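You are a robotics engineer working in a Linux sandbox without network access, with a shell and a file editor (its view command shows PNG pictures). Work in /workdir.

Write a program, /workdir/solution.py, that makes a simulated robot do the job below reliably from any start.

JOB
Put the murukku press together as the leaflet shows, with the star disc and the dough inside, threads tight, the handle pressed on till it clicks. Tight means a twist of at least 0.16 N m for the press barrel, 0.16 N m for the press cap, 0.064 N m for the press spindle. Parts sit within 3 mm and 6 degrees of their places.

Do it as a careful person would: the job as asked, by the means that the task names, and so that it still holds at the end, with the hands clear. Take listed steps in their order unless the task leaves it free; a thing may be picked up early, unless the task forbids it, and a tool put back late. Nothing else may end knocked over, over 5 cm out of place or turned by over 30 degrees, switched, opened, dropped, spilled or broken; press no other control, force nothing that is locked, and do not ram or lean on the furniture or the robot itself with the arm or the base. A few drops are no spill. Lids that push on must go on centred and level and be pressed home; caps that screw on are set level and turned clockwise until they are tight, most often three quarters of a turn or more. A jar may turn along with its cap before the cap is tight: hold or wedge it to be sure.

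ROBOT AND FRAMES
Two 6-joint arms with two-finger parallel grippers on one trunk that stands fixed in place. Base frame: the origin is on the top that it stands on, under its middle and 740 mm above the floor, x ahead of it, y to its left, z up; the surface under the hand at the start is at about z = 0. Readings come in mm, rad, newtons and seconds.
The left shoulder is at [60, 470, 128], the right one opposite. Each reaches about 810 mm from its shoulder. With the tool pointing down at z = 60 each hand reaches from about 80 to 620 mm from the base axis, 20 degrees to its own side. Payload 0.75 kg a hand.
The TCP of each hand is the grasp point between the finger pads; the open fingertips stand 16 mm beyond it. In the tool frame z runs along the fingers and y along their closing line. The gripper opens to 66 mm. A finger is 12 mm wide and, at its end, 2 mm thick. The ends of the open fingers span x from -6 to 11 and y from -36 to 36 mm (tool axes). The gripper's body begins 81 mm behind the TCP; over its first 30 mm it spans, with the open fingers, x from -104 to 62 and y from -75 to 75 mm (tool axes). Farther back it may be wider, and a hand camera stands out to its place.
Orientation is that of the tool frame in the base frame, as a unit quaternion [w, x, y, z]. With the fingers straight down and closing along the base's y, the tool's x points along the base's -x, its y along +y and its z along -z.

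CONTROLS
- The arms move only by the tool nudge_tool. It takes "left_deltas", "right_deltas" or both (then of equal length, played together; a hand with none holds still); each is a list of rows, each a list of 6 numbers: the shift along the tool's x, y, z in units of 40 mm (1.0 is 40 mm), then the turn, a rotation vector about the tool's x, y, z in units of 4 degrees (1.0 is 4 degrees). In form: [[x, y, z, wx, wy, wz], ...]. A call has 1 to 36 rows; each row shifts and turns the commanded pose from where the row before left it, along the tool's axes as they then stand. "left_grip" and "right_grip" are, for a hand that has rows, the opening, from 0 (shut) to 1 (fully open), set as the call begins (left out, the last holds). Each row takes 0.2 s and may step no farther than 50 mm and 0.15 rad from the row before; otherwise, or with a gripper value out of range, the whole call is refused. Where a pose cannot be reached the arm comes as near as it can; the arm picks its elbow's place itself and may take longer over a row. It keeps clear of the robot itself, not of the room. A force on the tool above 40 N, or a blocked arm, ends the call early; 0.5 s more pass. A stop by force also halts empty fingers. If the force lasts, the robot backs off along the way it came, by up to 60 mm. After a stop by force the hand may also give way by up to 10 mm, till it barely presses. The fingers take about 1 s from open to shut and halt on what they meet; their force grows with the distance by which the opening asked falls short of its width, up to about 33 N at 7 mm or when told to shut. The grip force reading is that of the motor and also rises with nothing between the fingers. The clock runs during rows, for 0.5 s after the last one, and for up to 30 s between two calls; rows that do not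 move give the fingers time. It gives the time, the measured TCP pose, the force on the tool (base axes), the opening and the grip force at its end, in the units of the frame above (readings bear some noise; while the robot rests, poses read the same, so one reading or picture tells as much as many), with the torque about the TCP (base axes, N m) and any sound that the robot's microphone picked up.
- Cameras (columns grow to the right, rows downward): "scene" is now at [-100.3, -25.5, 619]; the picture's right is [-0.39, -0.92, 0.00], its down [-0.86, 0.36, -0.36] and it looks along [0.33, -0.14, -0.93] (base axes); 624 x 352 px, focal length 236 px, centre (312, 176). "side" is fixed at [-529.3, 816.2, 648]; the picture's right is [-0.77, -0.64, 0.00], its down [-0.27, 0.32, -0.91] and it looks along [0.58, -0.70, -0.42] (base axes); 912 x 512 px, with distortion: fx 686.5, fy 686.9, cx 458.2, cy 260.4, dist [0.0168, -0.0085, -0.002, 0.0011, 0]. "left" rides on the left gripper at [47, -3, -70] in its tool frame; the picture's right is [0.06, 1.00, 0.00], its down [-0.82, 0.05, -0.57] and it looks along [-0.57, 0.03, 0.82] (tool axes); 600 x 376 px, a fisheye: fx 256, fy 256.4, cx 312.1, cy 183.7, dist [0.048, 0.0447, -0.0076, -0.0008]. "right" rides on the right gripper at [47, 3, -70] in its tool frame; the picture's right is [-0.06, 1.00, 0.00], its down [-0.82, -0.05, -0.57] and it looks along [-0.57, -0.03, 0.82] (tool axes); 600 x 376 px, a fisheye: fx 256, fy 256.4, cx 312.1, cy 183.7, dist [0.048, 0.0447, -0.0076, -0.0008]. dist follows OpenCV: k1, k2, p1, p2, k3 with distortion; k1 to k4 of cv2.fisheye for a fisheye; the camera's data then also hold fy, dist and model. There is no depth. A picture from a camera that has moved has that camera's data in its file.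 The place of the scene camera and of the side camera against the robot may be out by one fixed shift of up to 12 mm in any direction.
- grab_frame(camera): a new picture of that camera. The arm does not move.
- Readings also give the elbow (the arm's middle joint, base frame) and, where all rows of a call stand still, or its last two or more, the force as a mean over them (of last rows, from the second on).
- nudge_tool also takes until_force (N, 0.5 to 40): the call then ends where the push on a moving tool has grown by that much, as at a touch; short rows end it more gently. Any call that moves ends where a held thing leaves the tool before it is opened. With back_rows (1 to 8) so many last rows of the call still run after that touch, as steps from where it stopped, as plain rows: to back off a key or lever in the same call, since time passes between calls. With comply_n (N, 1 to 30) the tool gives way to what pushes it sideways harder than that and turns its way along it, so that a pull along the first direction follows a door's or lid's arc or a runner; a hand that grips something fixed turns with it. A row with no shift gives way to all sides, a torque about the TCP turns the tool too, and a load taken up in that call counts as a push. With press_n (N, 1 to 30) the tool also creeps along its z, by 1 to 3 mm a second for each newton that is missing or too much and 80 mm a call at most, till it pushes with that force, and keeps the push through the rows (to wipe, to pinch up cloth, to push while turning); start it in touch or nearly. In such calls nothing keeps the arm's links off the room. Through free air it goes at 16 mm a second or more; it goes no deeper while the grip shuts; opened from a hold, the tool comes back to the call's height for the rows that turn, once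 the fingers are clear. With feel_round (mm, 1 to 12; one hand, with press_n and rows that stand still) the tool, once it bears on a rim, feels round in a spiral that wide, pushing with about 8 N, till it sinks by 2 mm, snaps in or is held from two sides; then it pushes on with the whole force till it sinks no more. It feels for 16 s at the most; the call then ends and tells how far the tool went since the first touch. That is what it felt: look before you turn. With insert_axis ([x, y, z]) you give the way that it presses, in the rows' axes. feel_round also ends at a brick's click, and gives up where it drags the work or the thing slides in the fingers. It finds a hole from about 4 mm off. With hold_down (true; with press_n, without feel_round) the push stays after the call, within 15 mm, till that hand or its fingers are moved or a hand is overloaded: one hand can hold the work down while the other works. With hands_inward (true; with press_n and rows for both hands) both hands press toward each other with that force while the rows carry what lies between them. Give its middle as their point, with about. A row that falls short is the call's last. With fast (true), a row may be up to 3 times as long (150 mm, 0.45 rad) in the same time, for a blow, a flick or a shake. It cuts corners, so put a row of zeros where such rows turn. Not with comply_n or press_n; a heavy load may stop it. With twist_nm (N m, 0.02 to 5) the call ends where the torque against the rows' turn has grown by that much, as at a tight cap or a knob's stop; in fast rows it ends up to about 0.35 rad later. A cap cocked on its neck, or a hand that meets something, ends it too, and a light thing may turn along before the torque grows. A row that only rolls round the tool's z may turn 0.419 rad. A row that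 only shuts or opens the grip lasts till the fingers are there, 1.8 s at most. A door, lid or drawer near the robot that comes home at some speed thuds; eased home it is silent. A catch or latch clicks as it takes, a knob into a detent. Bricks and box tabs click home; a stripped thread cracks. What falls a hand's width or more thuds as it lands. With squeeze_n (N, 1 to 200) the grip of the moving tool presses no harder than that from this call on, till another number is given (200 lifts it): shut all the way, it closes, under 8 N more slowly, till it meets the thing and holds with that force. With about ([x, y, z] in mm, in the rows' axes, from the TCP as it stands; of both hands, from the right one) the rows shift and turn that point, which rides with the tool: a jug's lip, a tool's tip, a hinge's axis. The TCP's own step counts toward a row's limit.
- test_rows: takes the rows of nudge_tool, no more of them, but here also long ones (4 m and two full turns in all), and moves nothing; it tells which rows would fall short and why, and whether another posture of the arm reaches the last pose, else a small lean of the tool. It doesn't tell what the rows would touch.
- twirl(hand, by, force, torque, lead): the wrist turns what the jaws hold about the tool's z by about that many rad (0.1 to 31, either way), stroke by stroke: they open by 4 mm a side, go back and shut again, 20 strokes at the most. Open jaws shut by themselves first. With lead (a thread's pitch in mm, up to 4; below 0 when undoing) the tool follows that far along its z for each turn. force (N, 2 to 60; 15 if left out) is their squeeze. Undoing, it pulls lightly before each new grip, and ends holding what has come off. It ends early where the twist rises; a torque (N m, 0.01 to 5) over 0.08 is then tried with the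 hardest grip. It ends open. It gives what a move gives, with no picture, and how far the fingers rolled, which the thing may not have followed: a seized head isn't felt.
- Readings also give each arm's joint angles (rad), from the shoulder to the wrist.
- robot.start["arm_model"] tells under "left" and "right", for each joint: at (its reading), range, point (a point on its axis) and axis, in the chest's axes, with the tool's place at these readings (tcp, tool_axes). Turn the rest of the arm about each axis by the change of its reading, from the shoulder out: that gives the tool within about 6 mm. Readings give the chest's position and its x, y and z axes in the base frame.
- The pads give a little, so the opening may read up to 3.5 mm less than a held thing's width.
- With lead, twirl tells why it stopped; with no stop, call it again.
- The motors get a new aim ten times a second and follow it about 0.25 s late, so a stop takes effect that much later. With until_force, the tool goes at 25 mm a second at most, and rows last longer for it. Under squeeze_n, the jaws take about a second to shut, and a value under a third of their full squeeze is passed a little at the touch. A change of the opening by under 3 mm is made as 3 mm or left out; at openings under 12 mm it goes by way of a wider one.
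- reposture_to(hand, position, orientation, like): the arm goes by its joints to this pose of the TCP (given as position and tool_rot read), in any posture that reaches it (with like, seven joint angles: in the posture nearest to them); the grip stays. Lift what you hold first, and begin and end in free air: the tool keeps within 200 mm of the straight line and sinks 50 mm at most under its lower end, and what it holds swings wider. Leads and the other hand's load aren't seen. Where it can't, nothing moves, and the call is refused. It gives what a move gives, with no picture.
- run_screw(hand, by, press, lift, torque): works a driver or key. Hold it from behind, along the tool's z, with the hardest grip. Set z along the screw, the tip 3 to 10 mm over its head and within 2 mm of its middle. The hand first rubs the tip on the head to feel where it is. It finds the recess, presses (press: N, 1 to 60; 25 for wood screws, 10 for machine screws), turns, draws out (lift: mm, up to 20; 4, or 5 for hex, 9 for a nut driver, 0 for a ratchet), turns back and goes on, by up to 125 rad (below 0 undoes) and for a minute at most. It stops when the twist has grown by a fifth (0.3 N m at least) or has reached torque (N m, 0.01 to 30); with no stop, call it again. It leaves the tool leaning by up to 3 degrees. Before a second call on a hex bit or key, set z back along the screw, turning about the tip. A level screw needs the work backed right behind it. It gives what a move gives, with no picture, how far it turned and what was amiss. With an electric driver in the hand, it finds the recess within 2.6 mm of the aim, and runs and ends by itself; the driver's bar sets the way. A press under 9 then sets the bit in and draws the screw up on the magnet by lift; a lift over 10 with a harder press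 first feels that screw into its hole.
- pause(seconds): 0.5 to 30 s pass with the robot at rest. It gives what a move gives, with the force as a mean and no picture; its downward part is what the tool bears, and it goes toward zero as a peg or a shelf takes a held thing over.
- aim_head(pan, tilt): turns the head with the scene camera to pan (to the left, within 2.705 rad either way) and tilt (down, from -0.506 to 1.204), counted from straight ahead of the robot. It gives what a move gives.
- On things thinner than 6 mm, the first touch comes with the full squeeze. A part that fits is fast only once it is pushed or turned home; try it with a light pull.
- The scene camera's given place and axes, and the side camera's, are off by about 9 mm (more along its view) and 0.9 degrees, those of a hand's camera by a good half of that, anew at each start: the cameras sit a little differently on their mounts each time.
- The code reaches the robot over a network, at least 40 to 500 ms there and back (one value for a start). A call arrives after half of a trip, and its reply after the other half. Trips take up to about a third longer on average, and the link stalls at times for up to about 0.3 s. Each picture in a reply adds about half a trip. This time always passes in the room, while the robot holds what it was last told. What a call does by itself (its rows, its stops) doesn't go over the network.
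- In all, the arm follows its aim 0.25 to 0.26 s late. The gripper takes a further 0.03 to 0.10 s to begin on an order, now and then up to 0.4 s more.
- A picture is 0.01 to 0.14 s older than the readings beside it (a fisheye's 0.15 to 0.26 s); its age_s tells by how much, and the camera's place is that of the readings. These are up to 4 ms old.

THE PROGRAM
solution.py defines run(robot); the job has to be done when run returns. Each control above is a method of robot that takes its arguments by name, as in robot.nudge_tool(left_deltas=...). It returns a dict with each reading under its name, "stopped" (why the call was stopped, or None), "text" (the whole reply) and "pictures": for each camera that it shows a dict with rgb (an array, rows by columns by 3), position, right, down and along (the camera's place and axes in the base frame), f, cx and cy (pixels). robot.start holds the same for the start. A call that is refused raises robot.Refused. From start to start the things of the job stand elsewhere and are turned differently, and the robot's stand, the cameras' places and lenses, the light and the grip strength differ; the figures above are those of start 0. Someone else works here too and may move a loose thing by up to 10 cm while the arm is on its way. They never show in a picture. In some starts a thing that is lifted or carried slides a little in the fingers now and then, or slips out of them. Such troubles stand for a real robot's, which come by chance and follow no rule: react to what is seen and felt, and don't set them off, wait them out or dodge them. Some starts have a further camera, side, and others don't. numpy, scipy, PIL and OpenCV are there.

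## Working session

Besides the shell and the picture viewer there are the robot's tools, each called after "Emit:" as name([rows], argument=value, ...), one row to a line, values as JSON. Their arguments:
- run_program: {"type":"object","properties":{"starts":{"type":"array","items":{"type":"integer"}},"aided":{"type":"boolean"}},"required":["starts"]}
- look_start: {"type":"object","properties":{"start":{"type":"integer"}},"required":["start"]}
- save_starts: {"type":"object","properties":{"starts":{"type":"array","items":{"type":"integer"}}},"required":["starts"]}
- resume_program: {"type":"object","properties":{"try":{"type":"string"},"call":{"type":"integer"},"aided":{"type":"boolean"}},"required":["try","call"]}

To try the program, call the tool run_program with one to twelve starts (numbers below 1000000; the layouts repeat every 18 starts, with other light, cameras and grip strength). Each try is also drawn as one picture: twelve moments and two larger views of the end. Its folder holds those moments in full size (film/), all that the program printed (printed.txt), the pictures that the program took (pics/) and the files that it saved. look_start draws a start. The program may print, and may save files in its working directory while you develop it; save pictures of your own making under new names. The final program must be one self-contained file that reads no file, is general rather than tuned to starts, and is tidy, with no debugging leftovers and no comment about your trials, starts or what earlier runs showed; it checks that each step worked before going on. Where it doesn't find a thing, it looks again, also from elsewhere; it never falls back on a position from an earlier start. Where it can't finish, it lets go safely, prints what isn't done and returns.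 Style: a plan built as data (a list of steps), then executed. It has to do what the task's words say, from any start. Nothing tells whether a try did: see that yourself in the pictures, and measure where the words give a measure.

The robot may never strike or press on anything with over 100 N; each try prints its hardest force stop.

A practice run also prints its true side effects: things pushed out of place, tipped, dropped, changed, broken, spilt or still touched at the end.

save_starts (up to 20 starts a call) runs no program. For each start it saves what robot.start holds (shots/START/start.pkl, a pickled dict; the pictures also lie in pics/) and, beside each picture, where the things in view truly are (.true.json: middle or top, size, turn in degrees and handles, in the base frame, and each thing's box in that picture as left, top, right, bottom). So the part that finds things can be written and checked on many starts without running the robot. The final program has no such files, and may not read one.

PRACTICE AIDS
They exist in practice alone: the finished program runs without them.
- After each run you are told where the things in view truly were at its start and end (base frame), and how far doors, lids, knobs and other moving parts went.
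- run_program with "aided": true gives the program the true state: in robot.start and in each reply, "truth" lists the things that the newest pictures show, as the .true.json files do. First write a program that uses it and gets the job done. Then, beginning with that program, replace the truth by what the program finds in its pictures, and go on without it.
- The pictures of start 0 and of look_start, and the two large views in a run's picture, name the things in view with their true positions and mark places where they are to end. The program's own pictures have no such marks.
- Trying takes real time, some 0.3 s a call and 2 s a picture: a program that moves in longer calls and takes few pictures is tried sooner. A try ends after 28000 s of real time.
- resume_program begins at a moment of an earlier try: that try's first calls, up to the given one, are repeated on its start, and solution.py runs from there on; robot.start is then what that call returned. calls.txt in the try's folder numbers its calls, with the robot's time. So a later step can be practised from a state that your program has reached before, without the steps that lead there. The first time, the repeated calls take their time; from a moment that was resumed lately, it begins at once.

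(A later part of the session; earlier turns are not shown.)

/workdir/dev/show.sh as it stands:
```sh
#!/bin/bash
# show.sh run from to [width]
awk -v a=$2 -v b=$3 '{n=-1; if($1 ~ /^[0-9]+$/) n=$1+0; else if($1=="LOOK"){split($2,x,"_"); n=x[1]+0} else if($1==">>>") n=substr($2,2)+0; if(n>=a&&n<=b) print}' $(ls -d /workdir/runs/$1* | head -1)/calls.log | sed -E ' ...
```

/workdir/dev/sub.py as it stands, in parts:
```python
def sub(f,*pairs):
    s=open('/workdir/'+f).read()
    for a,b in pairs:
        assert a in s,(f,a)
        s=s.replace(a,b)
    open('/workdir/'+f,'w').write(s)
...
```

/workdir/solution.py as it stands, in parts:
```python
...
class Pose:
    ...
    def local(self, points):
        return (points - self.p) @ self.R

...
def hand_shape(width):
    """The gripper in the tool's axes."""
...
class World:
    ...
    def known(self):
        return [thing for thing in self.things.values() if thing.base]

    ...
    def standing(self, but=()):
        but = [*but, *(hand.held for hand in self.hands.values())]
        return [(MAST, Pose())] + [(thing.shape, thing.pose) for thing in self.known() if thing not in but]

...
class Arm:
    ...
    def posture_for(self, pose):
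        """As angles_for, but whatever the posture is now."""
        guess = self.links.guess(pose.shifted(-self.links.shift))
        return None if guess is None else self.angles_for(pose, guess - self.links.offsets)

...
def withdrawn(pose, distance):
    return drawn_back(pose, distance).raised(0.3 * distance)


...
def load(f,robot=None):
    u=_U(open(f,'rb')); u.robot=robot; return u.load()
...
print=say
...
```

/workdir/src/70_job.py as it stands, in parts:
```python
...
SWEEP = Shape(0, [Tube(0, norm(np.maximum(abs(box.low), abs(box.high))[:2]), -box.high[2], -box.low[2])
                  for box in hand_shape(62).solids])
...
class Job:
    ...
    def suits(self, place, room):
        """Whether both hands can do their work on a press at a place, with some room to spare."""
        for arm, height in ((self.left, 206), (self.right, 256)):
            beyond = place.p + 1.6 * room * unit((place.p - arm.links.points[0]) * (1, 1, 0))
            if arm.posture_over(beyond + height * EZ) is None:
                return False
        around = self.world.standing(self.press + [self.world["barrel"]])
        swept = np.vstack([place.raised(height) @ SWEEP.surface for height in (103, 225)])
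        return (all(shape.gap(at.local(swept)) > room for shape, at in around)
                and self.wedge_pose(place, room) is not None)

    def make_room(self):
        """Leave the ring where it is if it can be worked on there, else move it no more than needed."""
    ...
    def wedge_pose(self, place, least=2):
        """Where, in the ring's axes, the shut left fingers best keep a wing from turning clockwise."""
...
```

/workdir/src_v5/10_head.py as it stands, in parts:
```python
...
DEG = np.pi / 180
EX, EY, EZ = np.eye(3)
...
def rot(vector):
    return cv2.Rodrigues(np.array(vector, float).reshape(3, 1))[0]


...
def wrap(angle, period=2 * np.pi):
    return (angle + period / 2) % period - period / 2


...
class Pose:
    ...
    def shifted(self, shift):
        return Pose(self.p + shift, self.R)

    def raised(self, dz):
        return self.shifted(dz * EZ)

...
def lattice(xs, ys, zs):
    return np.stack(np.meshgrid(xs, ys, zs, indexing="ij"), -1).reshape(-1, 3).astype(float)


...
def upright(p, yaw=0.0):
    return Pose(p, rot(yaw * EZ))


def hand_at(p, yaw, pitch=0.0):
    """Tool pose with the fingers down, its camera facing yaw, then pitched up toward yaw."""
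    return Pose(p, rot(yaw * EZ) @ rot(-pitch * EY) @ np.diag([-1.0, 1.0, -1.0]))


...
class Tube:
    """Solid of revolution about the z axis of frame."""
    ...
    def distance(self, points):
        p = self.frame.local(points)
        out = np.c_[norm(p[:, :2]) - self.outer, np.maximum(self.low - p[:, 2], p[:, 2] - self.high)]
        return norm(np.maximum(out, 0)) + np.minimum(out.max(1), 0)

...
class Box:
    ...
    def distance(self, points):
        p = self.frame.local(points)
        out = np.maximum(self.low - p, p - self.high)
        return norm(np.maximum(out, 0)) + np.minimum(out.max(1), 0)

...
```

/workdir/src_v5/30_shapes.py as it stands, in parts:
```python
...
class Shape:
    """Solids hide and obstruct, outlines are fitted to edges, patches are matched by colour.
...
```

```bash
cd /workdir && dev/show.sh 039_start41 60 84 220; echo; dev/show.sh 039_start44 68 90 220
```

```text
  L060_left d=0.3/0.1 barr:0.61[-3.5,0.7,-1.4] pist:0.94[-3.6,1.5,-0.9] spin:0.80[-5.2,0.8,-0.4] hand:0.94[-6.4,0.9,-0.4] ring:0.83[-2.5,-1.0,0.6]
61 {left: 8} t=114.2 p=[191.9,-6.7,116.5] f=[-0.3,-1.3,-1.7] w=49.2 g=32.3 
62 {left: 6} t=116.0 p=[191.0,-4.9,123.0] f=[-0.1,-1.7,-2.5] w=49.2 g=32.8 
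  L063_left d=0.2/0.0 barr:0.66[-3.3,0.6,-0.9] pist:0.93[-3.6,1.6,-0.9] spin:0.89[-5.2,0.8,-0.4] hand:0.99[-6.5,0.9,-0.4] ring:0.83[-2.3,-1.3,0.6]
64 {left: 8} t=119.0 p=[191.9,-5.8,118.3] f=[0.0,-1.0,-1.4] w=49.2 g=32.5 
65 {left: 6} t=120.8 p=[190.9,-4.5,114.6] f=[-0.4,2.6,-2.4] w=49.2 g=33.2 
66 {left: 5} t=122.5 p=[190.8,-6.3,114.5] f=[0.0,-1.1,-2.7] w=49.2 g=32.6 
67 {left: 5} t=124.1 p=[190.6,-5.7,114.3] f=[0.1,-2.7,-1.3] w=49.2 g=32.5 
  L068_left d=0.3/0.0 barr:0.68[-2.9,0.5,-1.2] pist:0.94[-3.7,1.6,-0.9] spin:0.87[-5.3,0.8,-0.4] hand:0.99[-6.5,0.9,-0.4] ring:0.82[-2.3,-1.4,0.6]
69 {left: 5} t=126.4 p=[191.5,-4.1,111.0] f=[-1.4,3.0,-2.8] w=49.2 g=33.1 
70 {left: 5} t=128.0 p=[190.9,-6.0,111.0] f=[-1.2,3.3,-3.3] w=49.2 g=33.3 
>>> @70 bring barrel est[-0.3  0.6 16.2] t0.4 y-98 turned=0.00 | barr@70 [186, -14] yaw-93 z17 t0 ring@70 [185, -12] yaw-97 z0 t0
71 {left: 4} t=129.6 p=[192.1,-7.8,109.4] f=[-0.2,0.1,9.3] w=49.2 g=32.6 
72 {left: 5} t=131.2 p=[192.0,-7.9,109.4] f=[0.3,-0.6,2.4] w=49.2 g=32.6 
73 {left: 5} t=132.8 p=[192.3,-9.0,109.2] f=[1.3,-1.0,-1.4] w=49.2 g=32.5 
  L074_left d=0.2/0.0 barr:0.63[-3.2,0.8,-1.2] pist:0.93[-3.7,1.6,-1.0] spin:0.88[-5.3,0.8,-0.4] hand:0.98[-6.6,0.9,-0.4] ring:0.84[-2.2,-1.7,0.6]
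>>> @74 set the barrel into the ring: the barrel did not go in
75 {left: 4} t=134.9 p=[192.1,-9.5,122.9] f=[0.1,0.1,-3.6] w=49.2 g=32.6 
76 {left: 4} t=136.4 p=[192.4,-10.4,138.3] f=[0.2,0.7,-4.4] w=49.2 g=32.4 
  L077_scene d=0.3/0.0 cap:0.79[-5.8,2.7,-0.3] hand:0.95[-6.6,0.8,-0.4] pist:0.83[-3.8,1.6,-1.0] doug:0.93[0.3,0.3,0.0] spin:0.91[-5.3,0.7,-0.4] ring:0.71[-2.3,-1.5,0.6]
>>> @77 fetch barrel est[-5.1 -2.  43.6] t0.4 y-99 turned=0.00 | barr@77 [188, -19] yaw-93 z45 t0 ring@77 [185, -12] yaw-97 z0 t0
  L078_scene d=0.3/0.0 cap:0.79[-5.9,2.6,-0.3] hand:0.95[-6.6,0.7,-0.4] pist:0.83[-3.8,1.6,-1.0] doug:0.93[0.3,0.3,0.0] spin:0.91[-5.3,0.6,-0.4] ring:0.68[-2.3,-1.3,0.6]
79 {left: 11} t=141.7 p=[186.0,-30.0,131.0] f=[-0.4,2.5,-3.0] w=49.2 g=32.4 
  L080_left d=0.4/0.2 barr:0.51[-3.8,-0.1,-0.5] cap:0.90[-6.0,2.8,-0.4] spin:0.90[-5.4,0.7,-0.4] hand:0.91[-6.6,0.8,-0.4] ring:0.54[-2.7,-0.7,0.6] pist:1.00[-3.9,1.7,-0.9]
81 {left: 8} t=144.7 p=[189.0,-5.1,118.9] f=[-0.1,1.6,-2.7] w=49.2 g=32.8 
82 {left: 5} t=146.3 p=[191.2,-7.3,122.1] f=[0.5,-2.6,-1.4] w=49.2 g=32.7 
83 {left: 5} t=147.9 p=[190.4,-5.6,121.3] f=[0.2,-3.5,-1.5] w=49.2 g=32.5 
  L084_left d=0.3/0.2 barr:0.65[-3.1,1.0,-1.0] spin:0.90[-5.4,0.8,-0.4] cap:0.92[-6.1,2.9,-0.4] ring:0.91[-2.6,-0.6,0.6] hand:0.94[-6.7,0.8,-0.4]

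  L068_left d=0.4/0.0 barr:0.60[3.6,-1.4,-1.9] hand:0.94[2.7,0.2,-0.3] ring:0.99[3.5,-2.1,0.3]
69 {left: 7} t=125.3 p=[112.0,-19.3,120.9] f=[-0.1,1.2,-2.4] w=48.8 g=33.1 
70 {left: 5} t=126.9 p=[112.3,-21.8,122.1] f=[0.5,1.6,-2.2] w=48.8 g=32.6 
71 {left: 5} t=128.5 p=[112.3,-20.6,119.4] f=[-0.1,1.8,-2.7] w=48.8 g=33.1 
  L072_left d=0.4/0.1 barr:0.81[2.5,0.1,-0.5]MOVED[4,0,-2][0,2,0] hand:0.93[2.7,0.2,-0.3] ring:0.95[3.6,-2.2,0.3]
73 {left: 6} t=130.8 p=[113.1,-21.5,113.9] f=[-0.4,-1.7,-1.1] w=48.8 g=32.7 
74 {left: 5} t=132.4 p=[112.5,-22.8,116.5] f=[0.0,-3.6,-0.9] w=48.8 g=32.1 
75 {left: 5} t=134.0 p=[112.5,-21.3,116.4] f=[1.0,-3.3,-0.9] w=48.8 g=32.3 
76 {left: 5} t=135.6 p=[113.4,-21.7,116.4] f=[-0.1,-1.1,-2.9] w=48.8 g=33.2 
>>> @76 bring barrel est[ 0.5 -0.4 16.8] t0.4 y-94 turned=0.00 | barr@76 [115, -25] yaw-106 z17 t2 ring@76 [114, -23] yaw-101 z0 t0
77 {left: 4} t=137.0 p=[113.6,-21.2,113.6] f=[0.0,-1.9,0.5] w=48.8 g=33.1 
78 {left: 5} t=138.6 p=[113.6,-21.1,113.5] f=[-0.3,-1.6,2.2] w=48.8 g=32.8 
79 {left: 5} t=140.2 p=[113.6,-21.1,113.5] f=[0.1,-1.0,3.4] w=48.8 g=32.5 
  L080_left d=0.5/0.1 barr:0.70[3.0,2.1,-0.5] hand:0.91[2.7,0.2,-0.3] ring:0.76[3.9,-2.6,0.4]
>>> @80 set the barrel into the ring: the barrel did not go in
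81 {left: 4} t=142.2 p=[113.6,-21.3,132.9] f=[0.9,-0.9,-3.5] w=48.8 g=32.8 
  L082_scene d=0.1/0.0 cap:0.75[2.8,-1.2,-0.0] pist:0.85[2.9,-2.1,-0.6] hand:1.00[2.7,0.2,-0.3] ring:0.94[4.0,-2.4,0.4]
>>> @82 fetch barrel est[ 4.   0.3 34.2] t1.8 y-95 turned=0.00 | barr@82 [116, -25] yaw-106 z34 t2 ring@82 [114, -23] yaw-101 z0 t0
  L083_scene d=0.2/0.0 cap:0.72[2.7,-1.2,-0.0] pist:0.87[2.9,-2.1,-0.6] hand:1.00[2.6,0.1,-0.3] ring:0.99[4.0,-2.3,0.4]
84 {left: 11} t=147.4 p=[106.2,-45.7,141.1] f=[-0.2,-0.8,-2.2] w=48.8 g=32.6 
  L085_left d=1.0/0.2 barr:0.71[3.9,-1.3,-1.6]MOVED[-7,0,2][1,-4,0] cap:0.85[2.6,-1.4,-0.1]
86 {left: 8} t=150.4 p=[113.2,-22.2,124.4] f=[1.3,-1.9,-2.3] w=48.8 g=33.2 
87 {left: 5} t=152.0 p=[113.0,-21.1,125.3] f=[-0.1,-2.7,-2.6] w=48.8 g=32.7 
  L088_left d=0.2/0.1 barr:0.72[3.2,-2.0,-1.0] cap:0.86[2.6,-1.4,-0.1] ring:0.89[2.9,-2.4,0.4] pist:1.00[2.6,-2.2,-0.6]
89 {left: 7} t=154.5 p=[110.8,-23.3,122.6] f=[0.4,-1.6,-0.6] w=48.8 g=33.4 
90 {left: 6} t=156.3 p=[111.2,-20.4,118.4] f=[0.1,1.1,-2.7] w=48.8 g=33.0 
```

```bash
cd /workdir && cat dev/lib.py; ls runs/039_start43/*.pkl; cat > /tmp/t.py <<'EOF'
import sys; sys.path.insert(0,'dev')
from lib import *
import solution as S
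job,_=S.load('runs/039_start43/state_355.pkl')
arm=job.left; W=job.world
names=['mast']+[t.name for t in W.known() if t not in job.press+[W['barrel'],W['spindle']]]
obst=W.standing(job.press+[W['barrel']])
place=job.ring.pose
print(place.p,place.yaw/S.DEG,names)
for pose,gap in S.WEDGES:
    pts=np.vstack([S.withdrawn(place@pose,b)@S.hand_shape(0).surface for b in (0,40)])
    r=[s.gap(a.local(pts)) for s,a in obst]
    a=arm.posture_for(place@pose); b=arm.posture_for(S.withdrawn(place@pose,40))
    P=place@pose
    print(P.p.round(),P.R[:,2].round(2),'gap %.0f'%gap,'room %.0f'%min(r),names[int(np.argmin(r))],None if a is None else a.round(2),b is not None)
EOF
OMP_NUM_THREADS=1 python3 /tmp/t.py
```

```text
import glob,sys,pickle,json,time
for _f in sorted(glob.glob('/workdir/src/*.py')): exec(compile(open(_f).read(),_f,'exec'))
np.set_printoptions(precision=2,suppress=True,linewidth=170)
TN={'press foot ring':'ring','star disc':'disc','roll of dough':'dough','press piston':'piston','press barrel':'barrel','press cap':'cap','press spindle':'spindle','press handle':'handle','steel saucer':'saucer','spindle holder':'spindle holder','disc holder':'disc holder','murukku press leaflet':'leaflet'}
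def truth(T):
    o={}
    for t in T:
        if t['name'] in TN:
            n=TN[t['name']]; p=np.array([*t['centre'][:2],t['foot_top_z'][0]]); y=t['yaw']*DEG
            if n=='leaflet': y+=np.pi/2; p=p-82*heading(y)
            o[n]=upright(p,y)
    return o
def start_truth(st):
    return truth([t for f in glob.glob(f'/workdir/shots/{st}/pics/*.true.json') for t in json.load(open(f))['things']])
def draw(W,pic,sights=None,scale=2,patches=False):
    im=cv2.resize((255*(pic.rgb[...,::-1]/255.)**.75).astype(np.uint8),None,fx=scale,fy=scale,interpolation=cv2.INTER_CUBIC)
    for s in (W.sights if sights is None else sights):
        v=s.camera.pose.inv()@s.thing.pose
        for u in pic.project(v@s.X): cv2.circle(im,tuple(np.round((u+.5)*scale-.5).astype(int)),1,(0,255,0),-1)
        if patches:
            for k,(m,p) in enumerate(s.patches):
                for u in pic.project(v@p): cv2.circle(im,tuple(np.round((u+.5)*scale-.5).astype(int)),1,[(0,0,255),(255,0,255),(255,255,0),(0,255,255)][k%4],-1)
    return im
_h=open('/workdir/dev/hook.py').read(); exec(_h[:_h.index('REC=None')])
def look(run,n):
    """world before the fit, the picture, and the truth of that call"""
    d=sorted(glob.glob(f'/workdir/runs/{run}*'))[0]; W,pic,things=load(glob.glob(f'{d}/looks/{int(n):03d}_*.pkl')[0])
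    p=Picture.__new__(Picture); p.__dict__.update(pic.__dict__)
    im=p.rgb.astype(np.float32); r,g,b=np.moveaxis(cv2.GaussianBlur(im,(0,0),0.7),2,0)
    p.tones=np.dstack([(r+g+b)/3,r-b,g-(r+b)/2]); p.colour=np.dstack([np.log((r+4)/(g+4)),np.log((b+4)/(g+4)),np.log(g+4)])-p.table_colour
    return W,p
def looks(run):
    d=sorted(glob.glob(f'/workdir/runs/{run}*'))[0]; return sorted((int(f.split('/')[-1].split('_')[0]),f.split('_')[-1][:-4]) for f in glob.glob(d+'/looks/*.pkl'))
def polar(W,pic,pose,z,r0,r1,ppm=20):
    """plane z of a thing, unwrapped; the angle begins at the side away from the camera"""
    cam=W.camera(pic).pose; e=pose.local(cam.p); a=np.arctan2(e[1],e[0])+np.pi+np.linspace(0,2*np.pi,720)
    r=np.arange(r0,r1,1/ppm)[:,None]; X=np.stack([r*np.cos(a),r*np.sin(a),0*r*a+z],-1)
    im=pic.sample(pic.rgb[...,::-1].copy(),pic.project(cam.local(pose@X)),cv2.INTER_CUBIC).copy()
    for k in range(int(np.ceil(r0)),int(r1)+1):
        y=int((k-r0)*ppm); im[y:y+1,::12]=(0,255,0); cv2.putText(im,str(k),(2,y+4),0,.35,(0,255,255),1)
    return im
Thing.fallen=False

class _Robot:
    start=None
def job_at(run,n):
    W,p=look(run,n); j=Job.__new__(Job); j.world=W; j.robot=_Robot(); j.arms={s:Arm(j.robot,W,s) for s in SIDE}
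    j.left,j.right,j.ring=j.arms['left'],j.arms['right'],W['ring']; j.wedged=None; j.turned={}; j.origins={}; j.pictures={p.camera:p}
    return j
runs/039_start43/calls.pkl
runs/039_start43/state_0.pkl
runs/039_start43/state_10.pkl
runs/039_start43/state_142.pkl
runs/039_start43/state_178.pkl
runs/039_start43/state_182.pkl
runs/039_start43/state_216.pkl
runs/039_start43/state_246.pkl
runs/039_start43/state_299.pkl
runs/039_start43/state_355.pkl
runs/039_start43/state_49.pkl
runs/039_start43/state_82.pkl
[ 98.6 -33.1   0.4] 53.120896928816784 ['mast', 'handle', 'saucer', 'disc holder', 'spindle holder', 'leaflet']
[151.  -2.  19.] [-0.7 -0.1 -0.7] gap 5 room -2 leaflet [ 1.1  0.8  1.3  0.8  1.4 -0.6] True
[ 46. -64.  19.] [ 0.7  0.1 -0.7] gap 5 room -8 mast [ 1.8  1.   0.8 -0.7  1.7 -2.6] True
[150.   4.  19.] [-0.7 -0.1 -0.7] gap 5 room -2 leaflet [1.1 0.8 1.4 0.8 1.4 2.5] True
[ 47. -70.  19.] [ 0.7  0.1 -0.7] gap 5 room -24 mast [ 1.8  1.1  0.7 -0.7  1.7  0.5] True
[151.   0.  20.] [-0.6 -0.3 -0.7] gap 4 room -2 leaflet [ 1.1  0.6  1.6  0.9  1.2 -0.5] True
[ 46. -66.  20.] [ 0.6  0.3 -0.7] gap 4 room -2 mast None False
[149.   6.  20.] [-0.6 -0.3 -0.7] gap 4 room -2 leaflet [1.1 0.6 1.6 0.9 1.2 2.6] True
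[ 48. -72.  20.] [ 0.6  0.3 -0.7] gap 4 room -10 mast None False
[152.   0.  19.] [-0.7 -0.3 -0.7] gap 7 room -2 leaflet [ 1.1  0.7  1.6  0.9  1.2 -0.5] True
[ 45. -67.  19.] [ 0.7  0.3 -0.7] gap 7 room 3 mast None False
[150.   6.  19.] [-0.7 -0.3 -0.7] gap 7 room -2 leaflet [1.1 0.6 1.6 0.9 1.2 2.6] True
[ 48. -72.  19.] [ 0.7  0.3 -0.7] gap 7 room -7 mast None False
[150.   3.  20.] [-0.6 -0.4 -0.7] gap 4 room -2 leaflet [ 1.1  0.5  1.7  1.   1.  -0.4] True
[ 47. -69.  20.] [ 0.6  0.4 -0.7] gap 4 room 13 mast None False
[148.   7.  20.] [-0.6 -0.4 -0.7] gap 4 room -2 leaflet [1.1 0.5 1.8 1.  1.  2.7] True
[ 49. -73.  20.] [ 0.6  0.4 -0.7] gap 4 room 9 mast None False
[151.   4.  19.] [-0.6 -0.5 -0.7] gap 9 room -2 leaflet [ 1.1  0.5  1.8  1.1  1.  -0.5] True
[ 46. -70.  19.] [ 0.6  0.5 -0.7] gap 9 room 13 mast None False
[149.   7.  19.] [-0.6 -0.5 -0.7] gap 9 room -2 leaflet [1.1 0.5 1.8 1.1 1.  2.6] True
[ 48. -73.  19.] [ 0.6  0.5 -0.7] gap 9 room 13 mast None False
[151.   4.  20.] [-0.4 -0.6 -0.7] gap 4 room -2 leaflet [ 1.1  0.4  1.9  1.2  0.8 -0.4] True
[ 46. -70.  20.] [ 0.4  0.6 -0.7] gap 4 room 17 mast None False
[148.   7.  20.] [-0.4 -0.6 -0.7] gap 4 room -2 leaflet [1.1 0.4 1.9 1.2 0.7 2.8] True
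[ 50. -73.  20.] [ 0.4  0.6 -0.7] gap 4 room 20 mast None False
[151.   5.  19.] [-0.4 -0.6 -0.7] gap 7 room -2 leaflet [ 1.1  0.5  1.9  1.3  0.8 -0.5] True
[ 46. -71.  19.] [ 0.5  0.6 -0.7] gap 7 room 18 mast None False
[148.   7.  19.] [-0.4 -0.6 -0.7] gap 7 room -2 leaflet [1.1 0.5 1.9 1.3 0.8 2.6] True
[ 49. -73.  19.] [ 0.5  0.6 -0.7] gap 7 room 20 mast None False
[152.   5.  19.] [-0.3 -0.7 -0.7] gap 5 room -2 leaflet [ 1.1  0.4  2.1  1.5  0.6 -0.5] True
[ 45. -71.  19.] [ 0.3  0.7 -0.7] gap 5 room 18 mast None False
[148.   6.  19.] [-0.3 -0.7 -0.7] gap 5 room -0 leaflet [1.1 0.4 2.1 1.6 0.6 2.6] True
[ 49. -72.  19.] [ 0.3  0.7 -0.7] gap 5 room 19 mast None False
```

View /workdir/runs/039_start43/film.png

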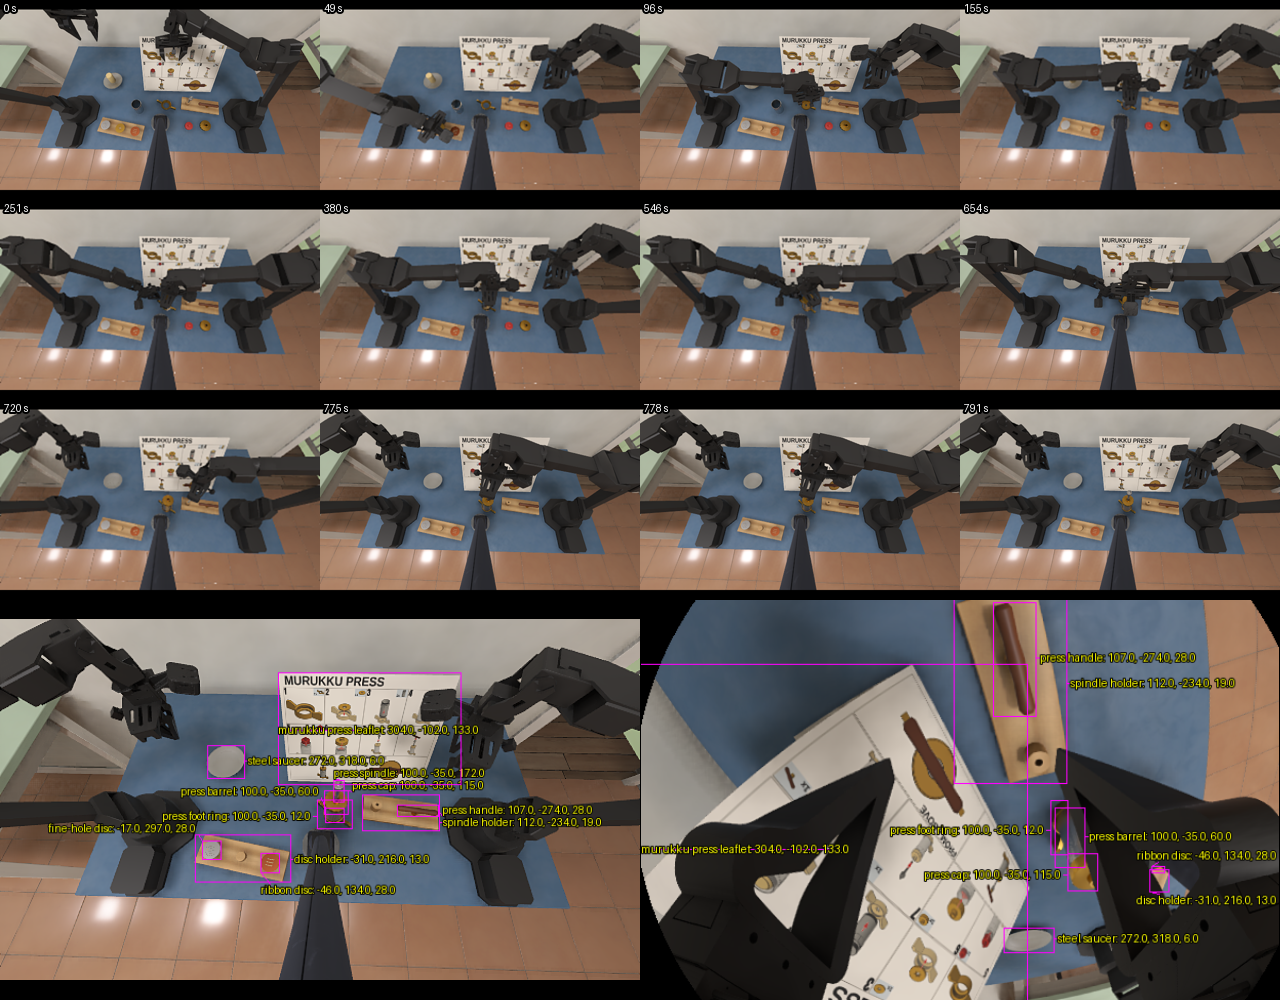

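```bash
cd /workdir && for d in runs/0[2-3]*_start*; do s=${d##*start}; n=$(grep -h 'STEP stand the ring' $d/calls.log 2>/dev/null| head -1 | sed 's/>>> @\([0-9]*\).*/\1/'); [ -n "$n" ] && echo "$((s%18)) $d $n"; done | sort -k1,1n -k2,2r | awk '!a[$1]++' | tee /tmp/lay.txt; sed -n 125,139p src/30_shapes.py; sed -n 157,200p src/30_shapes.py
```

```text
0 runs/039_start36 10
1 runs/039_start37 10
2 runs/039_start38 10
3 runs/039_start39 10
4 runs/039_start40 10
5 runs/039_start41 10
6 runs/039_start42 10
7 runs/039_start43 10
8 runs/039_start44 10
9 runs/030_start27 10
10 runs/026_start10 10
11 runs/030_start29 10
12 runs/028_start12 10
13 runs/030_start31 10
14 runs/028_start14 10
15 runs/030_start33 10
16 runs/028_start16 10
17 runs/028_start17 10
    "ring": Shape(
        15,
        [Tube(25.4, 30, 0, 12), Tube(28, 30, 12, 15), Tube(17.5, 30, 0, 4)]
        + [solid for turn in (Pose(), upright((0, 0, 0), np.pi)) for solid in (
            Box((30, -4, 0), (62, 4, 14), turn), Box((-25, -4, -10), (0, 4, 0), turn @ WING_SLOPE),
            Box((48, -4, 0), (62, 4, 20), turn))],
        [rim(30, 15), rim(30, 0), rim(17.5, 4, hole=True), wall(30, 1, 14),
         *chain(*WING_TOP), *chain(*half_turned(WING_TOP))],
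        [("brass", circle(21, 4.4, 12), circle(28.8, 15.4), circle(30.4, 8)),
         ("brass", [(s * x, 0, z) for s in (1, -1) for x, z in ((38, 18), (45, 21), (52, 24), (57, 23))]),
         ("table|brass", circle(9, 2, 8)),
         ("table", lattice([-48, 48], [-16, 16], [8]), lattice([-16, 0, 16], [-39, 39], [6]))], period=np.pi),
    "disc": Shape(
        3, [Tube(0, 24.5, 0, 3)], [rim(24.5, 3), rim(24.5, 0)],
        [("yellow", circle(14, 3, 10), circle(20.5, 3)), ("table|wood|grey|dark", circle(30, 1))]),
    "spindle": Shape(
        101, [Tube(0, 3.3, 0, 72.4), Tube(0, 10.8, 72.4, 87.2), Tube(0, 4, 87.2, 97), Tube(0, 2.7, 97, 101)],
        [rim(10.8, 87.2), rim(10.8, 72.4), wall(11, 73, 86), wall(3.3, 3, 70), wall(4.1, 88, 96), rim(2.7, 101),
         rim(3.1, -0.1)],
        [("grey", circle(6.5, 87.6, 8), circle(9, 87.6, 12)), ("table|wood|brass", circle(15.5, 84))]),
    "handle": Shape(
        32, [Tube(0, 8.8, 0, 16)] + [solid for half in BAR for solid in (
            Tube(0, 7.4, 0, 50, half), Tube(0, 8.4, 0, 6, half), Tube(0, 8.5, 42, 50, half), Tube(0, 6, 50, 55, half))],
        [rim(8.9, 0), wall(8.9, 1, 11)] + [outline for half in BAR for outline in (
            wall(8.9, 0, 20, half, -1.6), wall(7.3, 20, 50, half, 1.6), wall(8.9, 50, 55, half, -2.9),
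            rim(6, 55, frame=half))],
        [("brown", lattice(np.linspace(-36, 36, 7), [-3, 3], [32.4])),
         ("brown", lattice([-50, -46, 46, 50], [-2, 2], [32.4])),
         ("table|wood|grey", lattice([-44, -28, 28, 44], [-15, 15], [24])),
         ("table|wood|grey", lattice([-63, 63], [-3, 3], [24]))], period=np.pi),
    "saucer": Shape(12, [Tube(0, 44, 0, 5), Tube(44, 54, 7, 8.5), Tube(54, 61.1, 10.5, 12)], [rim(61.1, 12)],
                    [("grey", circle(44, 9), circle(55, 12.4)), ("table", circle(69, 10))]),
    "disc holder": board(250, [Tube(0, 12, 10, 26, Pose((x, 0, 0))) for x in (-83, 0, 83)]
                         + [Tube(0, 24.5, 26, 28.5, Pose((x, 0, 0))) for x in (-83, 83)]),
    "spindle holder": board(220, [Tube(4.5, 14, -2, 26, SOCKET), PEG]),
    "leaflet": Shape(
        0, [Box((0, -210, 0), (5, 210, 310), LEAFLET_FACE), Box((0, -210, 0), (190, 210, 4))], [],
        [("white", LEAFLET_FACE @ lattice([-1], np.linspace(-196, 196, 11), [14])),
         ("table", lattice([-14], np.linspace(-196, 196, 11), [0])),
         ("white", LEAFLET_FACE @ lattice([-1], [-196, 196], [14, 40, 70, 100])),
         ("table|dark", LEAFLET_FACE @ lattice([-1], [-228, 228], [10, 30, 55, 80]))], period=2 * np.pi),
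}


class Toppled(Shape):
    """A part in a pose that it may land in. Its patches are what shows of it, and round it, from above."""

    def __init__(self, shape, turn, material, marks=()):
        turn = rot(np.array(turn) * DEG)
        low, high = (shape.surface @ turn.T).min(0), (shape.surface @ turn.T).max(0)
        rest = Pose(-np.r_[(low + high)[:2] / 2, low[2]], turn)
        xs, ys = (np.arange(-int(size / 2) - 10, size / 2 + 10) for size in (high - low)[:2])
        points = lattice(xs, ys, [0])
        for step in 2.0 ** np.arange(6, -1, -1):
            probes = points + step * EZ
            points[shape.cuts(rest.local(probes), rest.local(probes + 200 * EZ), 0), 2] += step
        covered = (points[:, 2] > 0).astype(np.uint8).reshape(len(xs), len(ys))
        depth, away = (cv2.distanceTransform(mask, cv2.DIST_L2, 3).ravel() for mask in (covered, 1 - covered))
        points[:, 2] = np.where(depth > 0, points[:, 2] + 1.2, (high - low)[2] / 2)
```

```bash
cd /workdir && cat > dev/t_wedge.py <<'EOF'
import sys; sys.path.insert(0,'dev')
from lib import *
def family(yaws,leans,height):
    fingers, face = Shape(0, hand_shape(0).solids[:6]), lattice(np.linspace(36, 62, 8), [-4], [2, 8, 14, 20])
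    out=[]
    for yaw, lean, roll in itertools.product(yaws, leans, (-90, 90)):
        R = hand_at((0, 0, 0), yaw * DEG, lean * DEG).R @ rot(roll * DEG * EZ)
        pose = Pose((50, -4, 8) - R @ (3, 0, 16), R)
        while fingers.distance(pose.local(face)).min() < 1.5: pose = pose.shifted(-0.5 * EY)
        gap = SWEEP.gap(pose.raised(-height) @ hand_shape(0).surface)
        own=Tube(0,28.5,20,128).distance(pose@hand_shape(0).surface).min()
        gap=min(gap,own)
        if gap > 4: out+=[(pose,gap,(yaw,lean,roll)),(upright((0, 0, 0), np.pi) @ pose, gap,(yaw,lean,roll))]
    return out
F={'old':family((135,150,165,180,195),(44,48),107),'barrel':family((120,135,150,165,180,195,210),(40,44,48),107),'cap':family((120,135,150,165,180,195,210),(36,40,44,48),122),'spindle':family((120,135,150,165,180,195,210),(32,36,40,44,48),197)}
for k,f in F.items(): print(k,sorted({(x[2][:2],round(x[1])) for x in f}))
for line in open('/tmp/lay.txt'):
    n,d,c=line.split(); job,_=load(f'{d}/state_{c}.pkl'); W=job.world; arm=job.left
    obst=W.standing([job.ring,W['barrel']]); s=f'{n:>2} suits={job.suits(job.ring.pose,9)!s:5}'
    for k,f in F.items():
        s+=f' | {k}'
        for turn in ((0,-12,-24,-36,-48) if k in('old','spindle') else (0,-12) if k=='barrel' else (-12,-24,-36)):
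            place=job.ring.pose@upright((0,0,0),turn*DEG); best=-9
            for pose,gap,key in f:
                pts=np.vstack([withdrawn(place@pose,b)@hand_shape(0).surface for b in (0,40)])
                room=min(sh.gap(a.local(pts)) for sh,a in obst)
                if room>best and arm.posture_for(place@pose) is not None and arm.posture_for(withdrawn(place@pose,40)) is not None: best=room
                if best>=30: break
            s+=f'{best:3.0f}'
    print(s,job.ring.pose.p[:2].round(),round(wrap(job.ring.pose.yaw-np.pi/2,np.pi)/DEG),flush=True)
EOF
OMP_NUM_THREADS=1 python3 dev/t_wedge.py
```

```text
old [((135, 48), 5), ((150, 44), 4), ((150, 48), 7), ((165, 44), 4), ((165, 48), 9), ((180, 44), 4), ((180, 48), 7), ((195, 48), 5)]
barrel [((135, 48), 5), ((150, 44), 4), ((150, 48), 7), ((165, 44), 4), ((165, 48), 9), ((180, 44), 4), ((180, 48), 7), ((195, 48), 5)]
cap [((120, 44), 4), ((120, 48), 6), ((120, 48), 7), ((135, 44), 5), ((135, 48), 13), ((150, 44), 10), ((150, 48), 18), ((150, 48), 19), ((165, 40), 4), ((165, 40), 5), ((165, 44), 12), ((165, 48), 20), ((165, 48), 21), ((180, 44), 10), ((180, 48), 18), ((195, 44), 4), ((195, 44), 5), ((195, 48), 11), ((195, 48), 12), ((210, 48), 5), ((210, 48), 6)]
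spindle [((120, 36), 4), ((120, 36), 7), ((120, 40), 12), ((120, 40), 15), ((120, 44), 15), ((120, 44), 16), ((120, 48), 16), ((135, 32), 4), ((135, 32), 5), ((135, 36), 13), ((135, 40), 17), ((135, 44), 17), ((135, 48), 18), ((150, 32), 10), ((150, 36), 19), ((150, 40), 19), ((150, 44), 19), ((150, 48), 20), ((165, 32), 12), ((165, 36), 20), ((165, 36), 21), ((165, 40), 21), ((165, 44), 21), ((165, 48), 21), ((165, 48), 22), ((180, 32), 10), ((180, 36), 18), ((180, 40), 19), ((180, 40), 20), ((180, 44), 20), ((180, 48), 20), ((195, 32), 5), ((195, 36), 11), ((195, 36), 13), ((195, 40), 18), ((195, 40), 19), ((195, 44), 19), ((195, 44), 20), ((195, 48), 19), ((195, 48), 20), ((210, 36), 9), ((210, 40), 8), ((210, 40), 15), ((210, 44), 14), ((210, 44), 19), ((210, 48), 17), ((210, 48), 20)]
 0 suits=False | old 34 38 33 32 31 | barrel 34 38 | cap 39 33 40 | spindle 40 40 40 40 40 [121. -78.] -29
 1 suits=True  | old 37 40 40 38 40 | barrel 37 40 | cap 40 40 40 | spindle 40 40 40 40 40 [119. -11.] -16
 2 suits=False | old 30 34 39 35 15 | barrel 30 34 | cap 34 33 35 | spindle 35 35 31 40 36 [130. -65.] -5
 3 suits=False | old 40 40 40 40 40 | barrel 40 40 | cap 40 40 40 | spindle 40 36 30 40 40 [130. -53.] -29
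 4 suits=False | old 32 35 40 38 20 | barrel 32 35 | cap 35 30 40 | spindle 40 38 33 36 33 [178. -53.] -5
 5 suits=True  | old 36 36 37 32 40 | barrel 36 36 | cap 32 37 38 | spindle 40 39 32 33 33 [178. -12.] -7
 6 suits=True  | old 33 32 32 40 36 | barrel 33 32 | cap 39 32 32 | spindle 40 40 37 32 33 [103.  11.] 9
 7 suits=True  | old 10 -2 -2 -2 -2 | barrel 10 -2 | cap  3 -2 -2 | spindle 18  3 -1 -2 -1 [109. -30.] -25
 8 suits=True  | old 40 40 40 40 40 | barrel 40 40 | cap 40 40 40 | spindle 40 40 32 40 40 [118. -24.] -11
 9 suits=False | old 34 38 35 28 12 | barrel 34 38 | cap 37 35 34 | spindle 40 38 32 36 34 [177. -43.] -8Traceback (most recent call last):
  File "/workdir/dev/t_wedge.py", line 19, in <module>
    obst=W.standing([job.ring,W['barrel']]); s=f'{n:>2} suits={job.suits(job.ring.pose,9)!s:5}'
                                                               ~~~~~~~~~^^^^^^^^^^^^^^^^^
  File "/workdir/src/70_job.py", line 438, in suits
    if arm.posture_over(beyond + height * EZ) is None:
       ~~~~~~~~~~~~~~~~^^^^^^^^^^^^^^^^^^^^^^
  File "/workdir/src/60_arm.py", line 98, in posture_over
    angles = self.posture_for(hand_at(point, np.arctan2(dy, dx)))
  File "/workdir/src/60_arm.py", line 92, in posture_for
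    guess = self.links.guess(pose.shifted(-self.links.shift))
  File "/workdir/src/50_world.py", line 51, in guess
    angles[3:] = (self.clockwise * np.arctan2(R[1, 2], R[0, 2]), np.arccos(np.clip(R[2, 2], -1, 1)),
                  ^^^^^^^^^^^^^^
AttributeError: 'Links' object has no attribute 'clockwise'
```

```bash
cd /workdir && python3 - <<'EOF'
import sys; sys.path.insert(0,'dev')
from sub import *
sub('src/70_job.py',("""        return (all(shape.gap(at.local(swept)) > room for shape, at in around)
                and self.wedge_pose(place, room) is not None)""","""        # The wedge gives a little each time that the ring turns against it.
        return (all(shape.gap(at.local(swept)) > room for shape, at in around)
                and all(self.wedge_pose(place @ upright((0, 0, 0), turn * DEG), room) for turn in (-40, -20, 0)))"""))
EOF
cat > dev/t_room.py <<'EOF'
import sys; sys.path.insert(0,'dev')
from lib import *
for line in open('/tmp/lay.txt'):
    n,d,c=line.split(); job,_=load(f'{d}/state_{c}.pkl'); W=job.world
    for a in job.arms.values():
        l=a.links; a.clockwise=l.clockwise=np.sign(l.axes[5]@l.tool.R[:,2])
    got=[]; job.fetch=lambda t:None; job.find=lambda t:None; job.put_down=lambda a,p:got.append(p); t=time.time()
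    try: job.make_room()
    except Failed as e: print(e)
    now=job.ring.pose; p=got[0] if got else now
    print(n,now.p[:2].round(),round(wrap(now.yaw-np.pi/2,np.pi)/DEG),'->',(p.p-now.p)[:2].round(),round(wrap(p.yaw-now.yaw)/DEG),'%.1fs'%(time.time()-t),flush=True)
EOF
OMP_NUM_THREADS=1 python3 dev/t_room.py
```

```text
0 [121. -78.] -29 -> [10. 50.] 0 0.6s
1 [119. -11.] -16 -> [0. 0.] 0 0.2s
2 [130. -65.] -5 -> [ 0. 30.] 0 0.3s
3 [130. -53.] -29 -> [ 0. 20.] 0 0.2s
4 [178. -53.] -5 -> [ 0. 30.] 0 0.3s
5 [178. -12.] -7 -> [0. 0.] 0 0.2s
6 [103.  11.] 9 -> [0. 0.] 0 0.2s
no place for the ring that both hands reach
7 [109. -30.] -25 -> [0. 0.] 0 8.3s
8 [118. -24.] -11 -> [0. 0.] 0 0.2s
9 [177. -43.] -8 -> [-20.  10.] 0 0.2s
10 [187.  62.] -15 -> [-50. -60.] 0 1.9s
11 [157. -58.] 3 -> [ 0. 30.] 0 0.3s
12 [131. -20.] 35 -> [0. 0.] 0 0.2s
13 [172.  79.] -12 -> [-30. -70.] 0 2.2s
14 [141.  78.] 15 -> [-10. -70.] 15 1.7s
15 [129.  37.] -9 -> [  0. -30.] 15 0.5s
16 [175. -62.] -12 -> [ 0. 30.] 0 0.3s
17 [155.  58.] -7 -> [ 40. -70.] 15 1.7s
```

```bash
cd /workdir && for s in 36 37 38 39 40 41 42 43 44; do echo -n "$s: "; grep -h '>>> @[0-9]* \(set_on\|stroke\|grip_in\|press_home\)' runs/039_start$s/calls.log | sed 's/>>> @[0-9]* \(..\)[a-z_]* \(.\).*ring@[0-9]* \[[^]]*\] yaw\([-0-9]*\).*/\1\2\3/' | tr '\n' ' ' | sed 's/se/ |/g; s/st./s/g; s/gr./g/g'; echo; done; dev/show.sh 039_start37 100 150 170 | grep -v '^[0-9]* {right'
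```

```text
36:  |b-118 g-118 s-125 g-125 s-128 g-127 s-133  |c-135 s-140 g-140 s-140 g-140 s-143  |s-143 s-143 g-143 s-146 g-146 s-146 g-146 s-152  |h-152 
37:  |b-105 g-105 s-111 g-111 s-112 g-111 s-119  |c-118 s-126 g-125 s-126 g-125 s-129  |s-129 s-129 g-129 s-133 g-132 s-132 g-132 s-141  |h-141 
38:  |b-94 g-94 s-101 g-101 s-101 g-101 s-106  |c-106 s-110 g-110 s-114 g-114 s-122  |s-122 s-123 g-123 s-124 g-124 s-124 g-124 s-127  |h-127 
39:  |b-119 g-119 s-125 g-124 s-125 g-125 s-133  |c-133 s-140 g-140 s-141 g-141 s-145  |s-145 s-145 g-145 s-147 g-147 s-147 g-147 s-147  |h-146 g-146 
40:  |b-95 g-95 s-102 g-102 s-103 g-103 s-113  |c-113 s-123 g-123 s-123 g-123 s-132  |s-132 s-132 g-132 s-137 g-137 s-141 g-141 s-146  |h-146 
41:  |b-97 g-97 s-98 g-97 s-99 g-99 s-106  |c-106 s-111 g-111 s-117 g-116 s-121  |s-121 s-121 g-121 s-127 g-127 s-127 g-127 s-132  |h-132 
42:  |b-81 g-81 s-85 g-85 s-86 g-86 s-93  |c-93 s-99 g-99 s-99 g-99 s-101  |s-101 s-103 g-103 s-103 g-103 s-103 g-103 s-103  |h-103 
43:  |b-115 g-115 s-117 g-117 s-123 g-122 s-123  |c-123 s-133 g-133 s-133 g-127 s-128  |s-127  |s-127  |s-127  |s-127  |s-127  |s-127  |s-127  |s-127  |s-127  |s-127 
44:  |b-100 g-100 s-109 g-108 s-110 g-110 s-111  |c-107 s-110 g-110 s-110 g-110 s-112  |s-111 s-112 g-112 s-113 g-113 s-115 g-115 s-115  |h-115 
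100 {left: 2} t=179.2 p=[121.1,-7.3,146.7] f=[0.7,-0.1,-0.7] w=0.2 g=0.2 
101 {left: 36} t=187.7 p=[102.7,108.5,127.5] f=[-1.1,-0.1,1.3] w=0.2 g=0.1 
102 {left: 26} t=193.5 p=[162.7,65.5,69.1] f=[-0.3,-0.4,-0.1] w=0.2 g=0.0 
  L103_left d=1.2/0.6 cap:0.90[2.6,-0.0,-0.2] pist:0.98[2.0,0.3,-0.8] ring:0.84[3.2,1.6,0.4]
104 {left: 9} t=196.6 p=[154.9,50.9,41.8] f=[0.5,-0.3,-0.4] w=0.2 g=0.1 
105 {left: 5} t=198.3 p=[154.7,51.3,41.5] f=[0.8,-0.1,-0.3] w=0.2 g=0.0 
  L106_left d=0.4/0.1 pist:0.98[2.0,0.3,-0.8] cap:0.85[2.5,-0.1,-0.2]
107 {left: 10} t=201.4 p=[145.9,40.4,28.4] f=[0.5,-0.6,1.0] w=0.2 g=0.1 
108 {left: 5} t=203.2 p=[146.4,41.7,27.0] f=[-0.6,-0.1,-0.7] w=0.2 g=0.0 
  L111_right d=1.2/0.3 barr:0.59[3.3,0.5,-0.3] cap:0.72[2.4,-0.4,-0.2] pist:1.00[1.9,-0.0,-0.8] ring:0.62[3.0,0.6,0.4] spin:0.89[3.0,-0.6,-0.4]
>>> @115 grip_in_press barrel est[ 0.  -0.2 10.8] t0.1 y-76 turned=0.00 | barr@115 [114, -14] yaw-99 z11 t0 ring@115 [114, -14] yaw-105 z0 t0
>>> @118 stroke barrel est[-1.1  0.4  8.6] t0.4 y-48 turned=5.80 | barr@118 [113, -14] yaw-71 z9 t0 ring@118 [113, -14] yaw-111 z0 t0
  L123_left d=0.4/0.1 pist:0.92[1.9,-0.1,-0.8] cap:0.86[2.4,-0.4,-0.2]
  L127_right d=0.3/0.1 barr:0.53[3.5,1.2,-0.2] cap:0.72[2.4,-0.4,-0.2] pist:0.95[1.8,-0.1,-0.8] ring:0.76[3.2,1.2,0.4]MOVED[-2,0,0][0,0,-6] spin:0.86[3.0,-0.7,-0.3]
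>>> @133 grip_in_press barrel est[ 0.2 -0.1  8.9] t0.2 y-48 turned=5.80 | barr@133 [113, -15] yaw-71 z9 t0 ring@133 [113, -15] yaw-111 z0 t0
>>> @136 stroke barrel est[0.2 0.1 6.8] t0.2 y-19 turned=11.58 | barr@136 [113, -14] yaw-42 z8 t0 ring@136 [113, -14] yaw-112 z0 t0
  L141_left d=0.2/0.0 pist:0.97[1.8,-0.1,-0.8] cap:0.93[2.4,-0.4,-0.2]
142 {left: 6} t=294.3 p=[149.1,39.1,25.8] f=[-0.4,0.7,0.8] w=0.2 g=0.1 
143 {left: 5} t=296.1 p=[149.9,38.3,26.1] f=[-1.1,1.8,0.9] w=0.2 g=0.1 
  L147_right d=0.2/0.1 barr:0.69[3.9,-0.3,0.1] cap:0.71[2.3,-0.4,-0.2] pist:0.98[1.8,-0.1,-0.8] ring:0.85[3.8,-0.5,0.4] spin:0.89[3.0,-0.7,-0.3]
```

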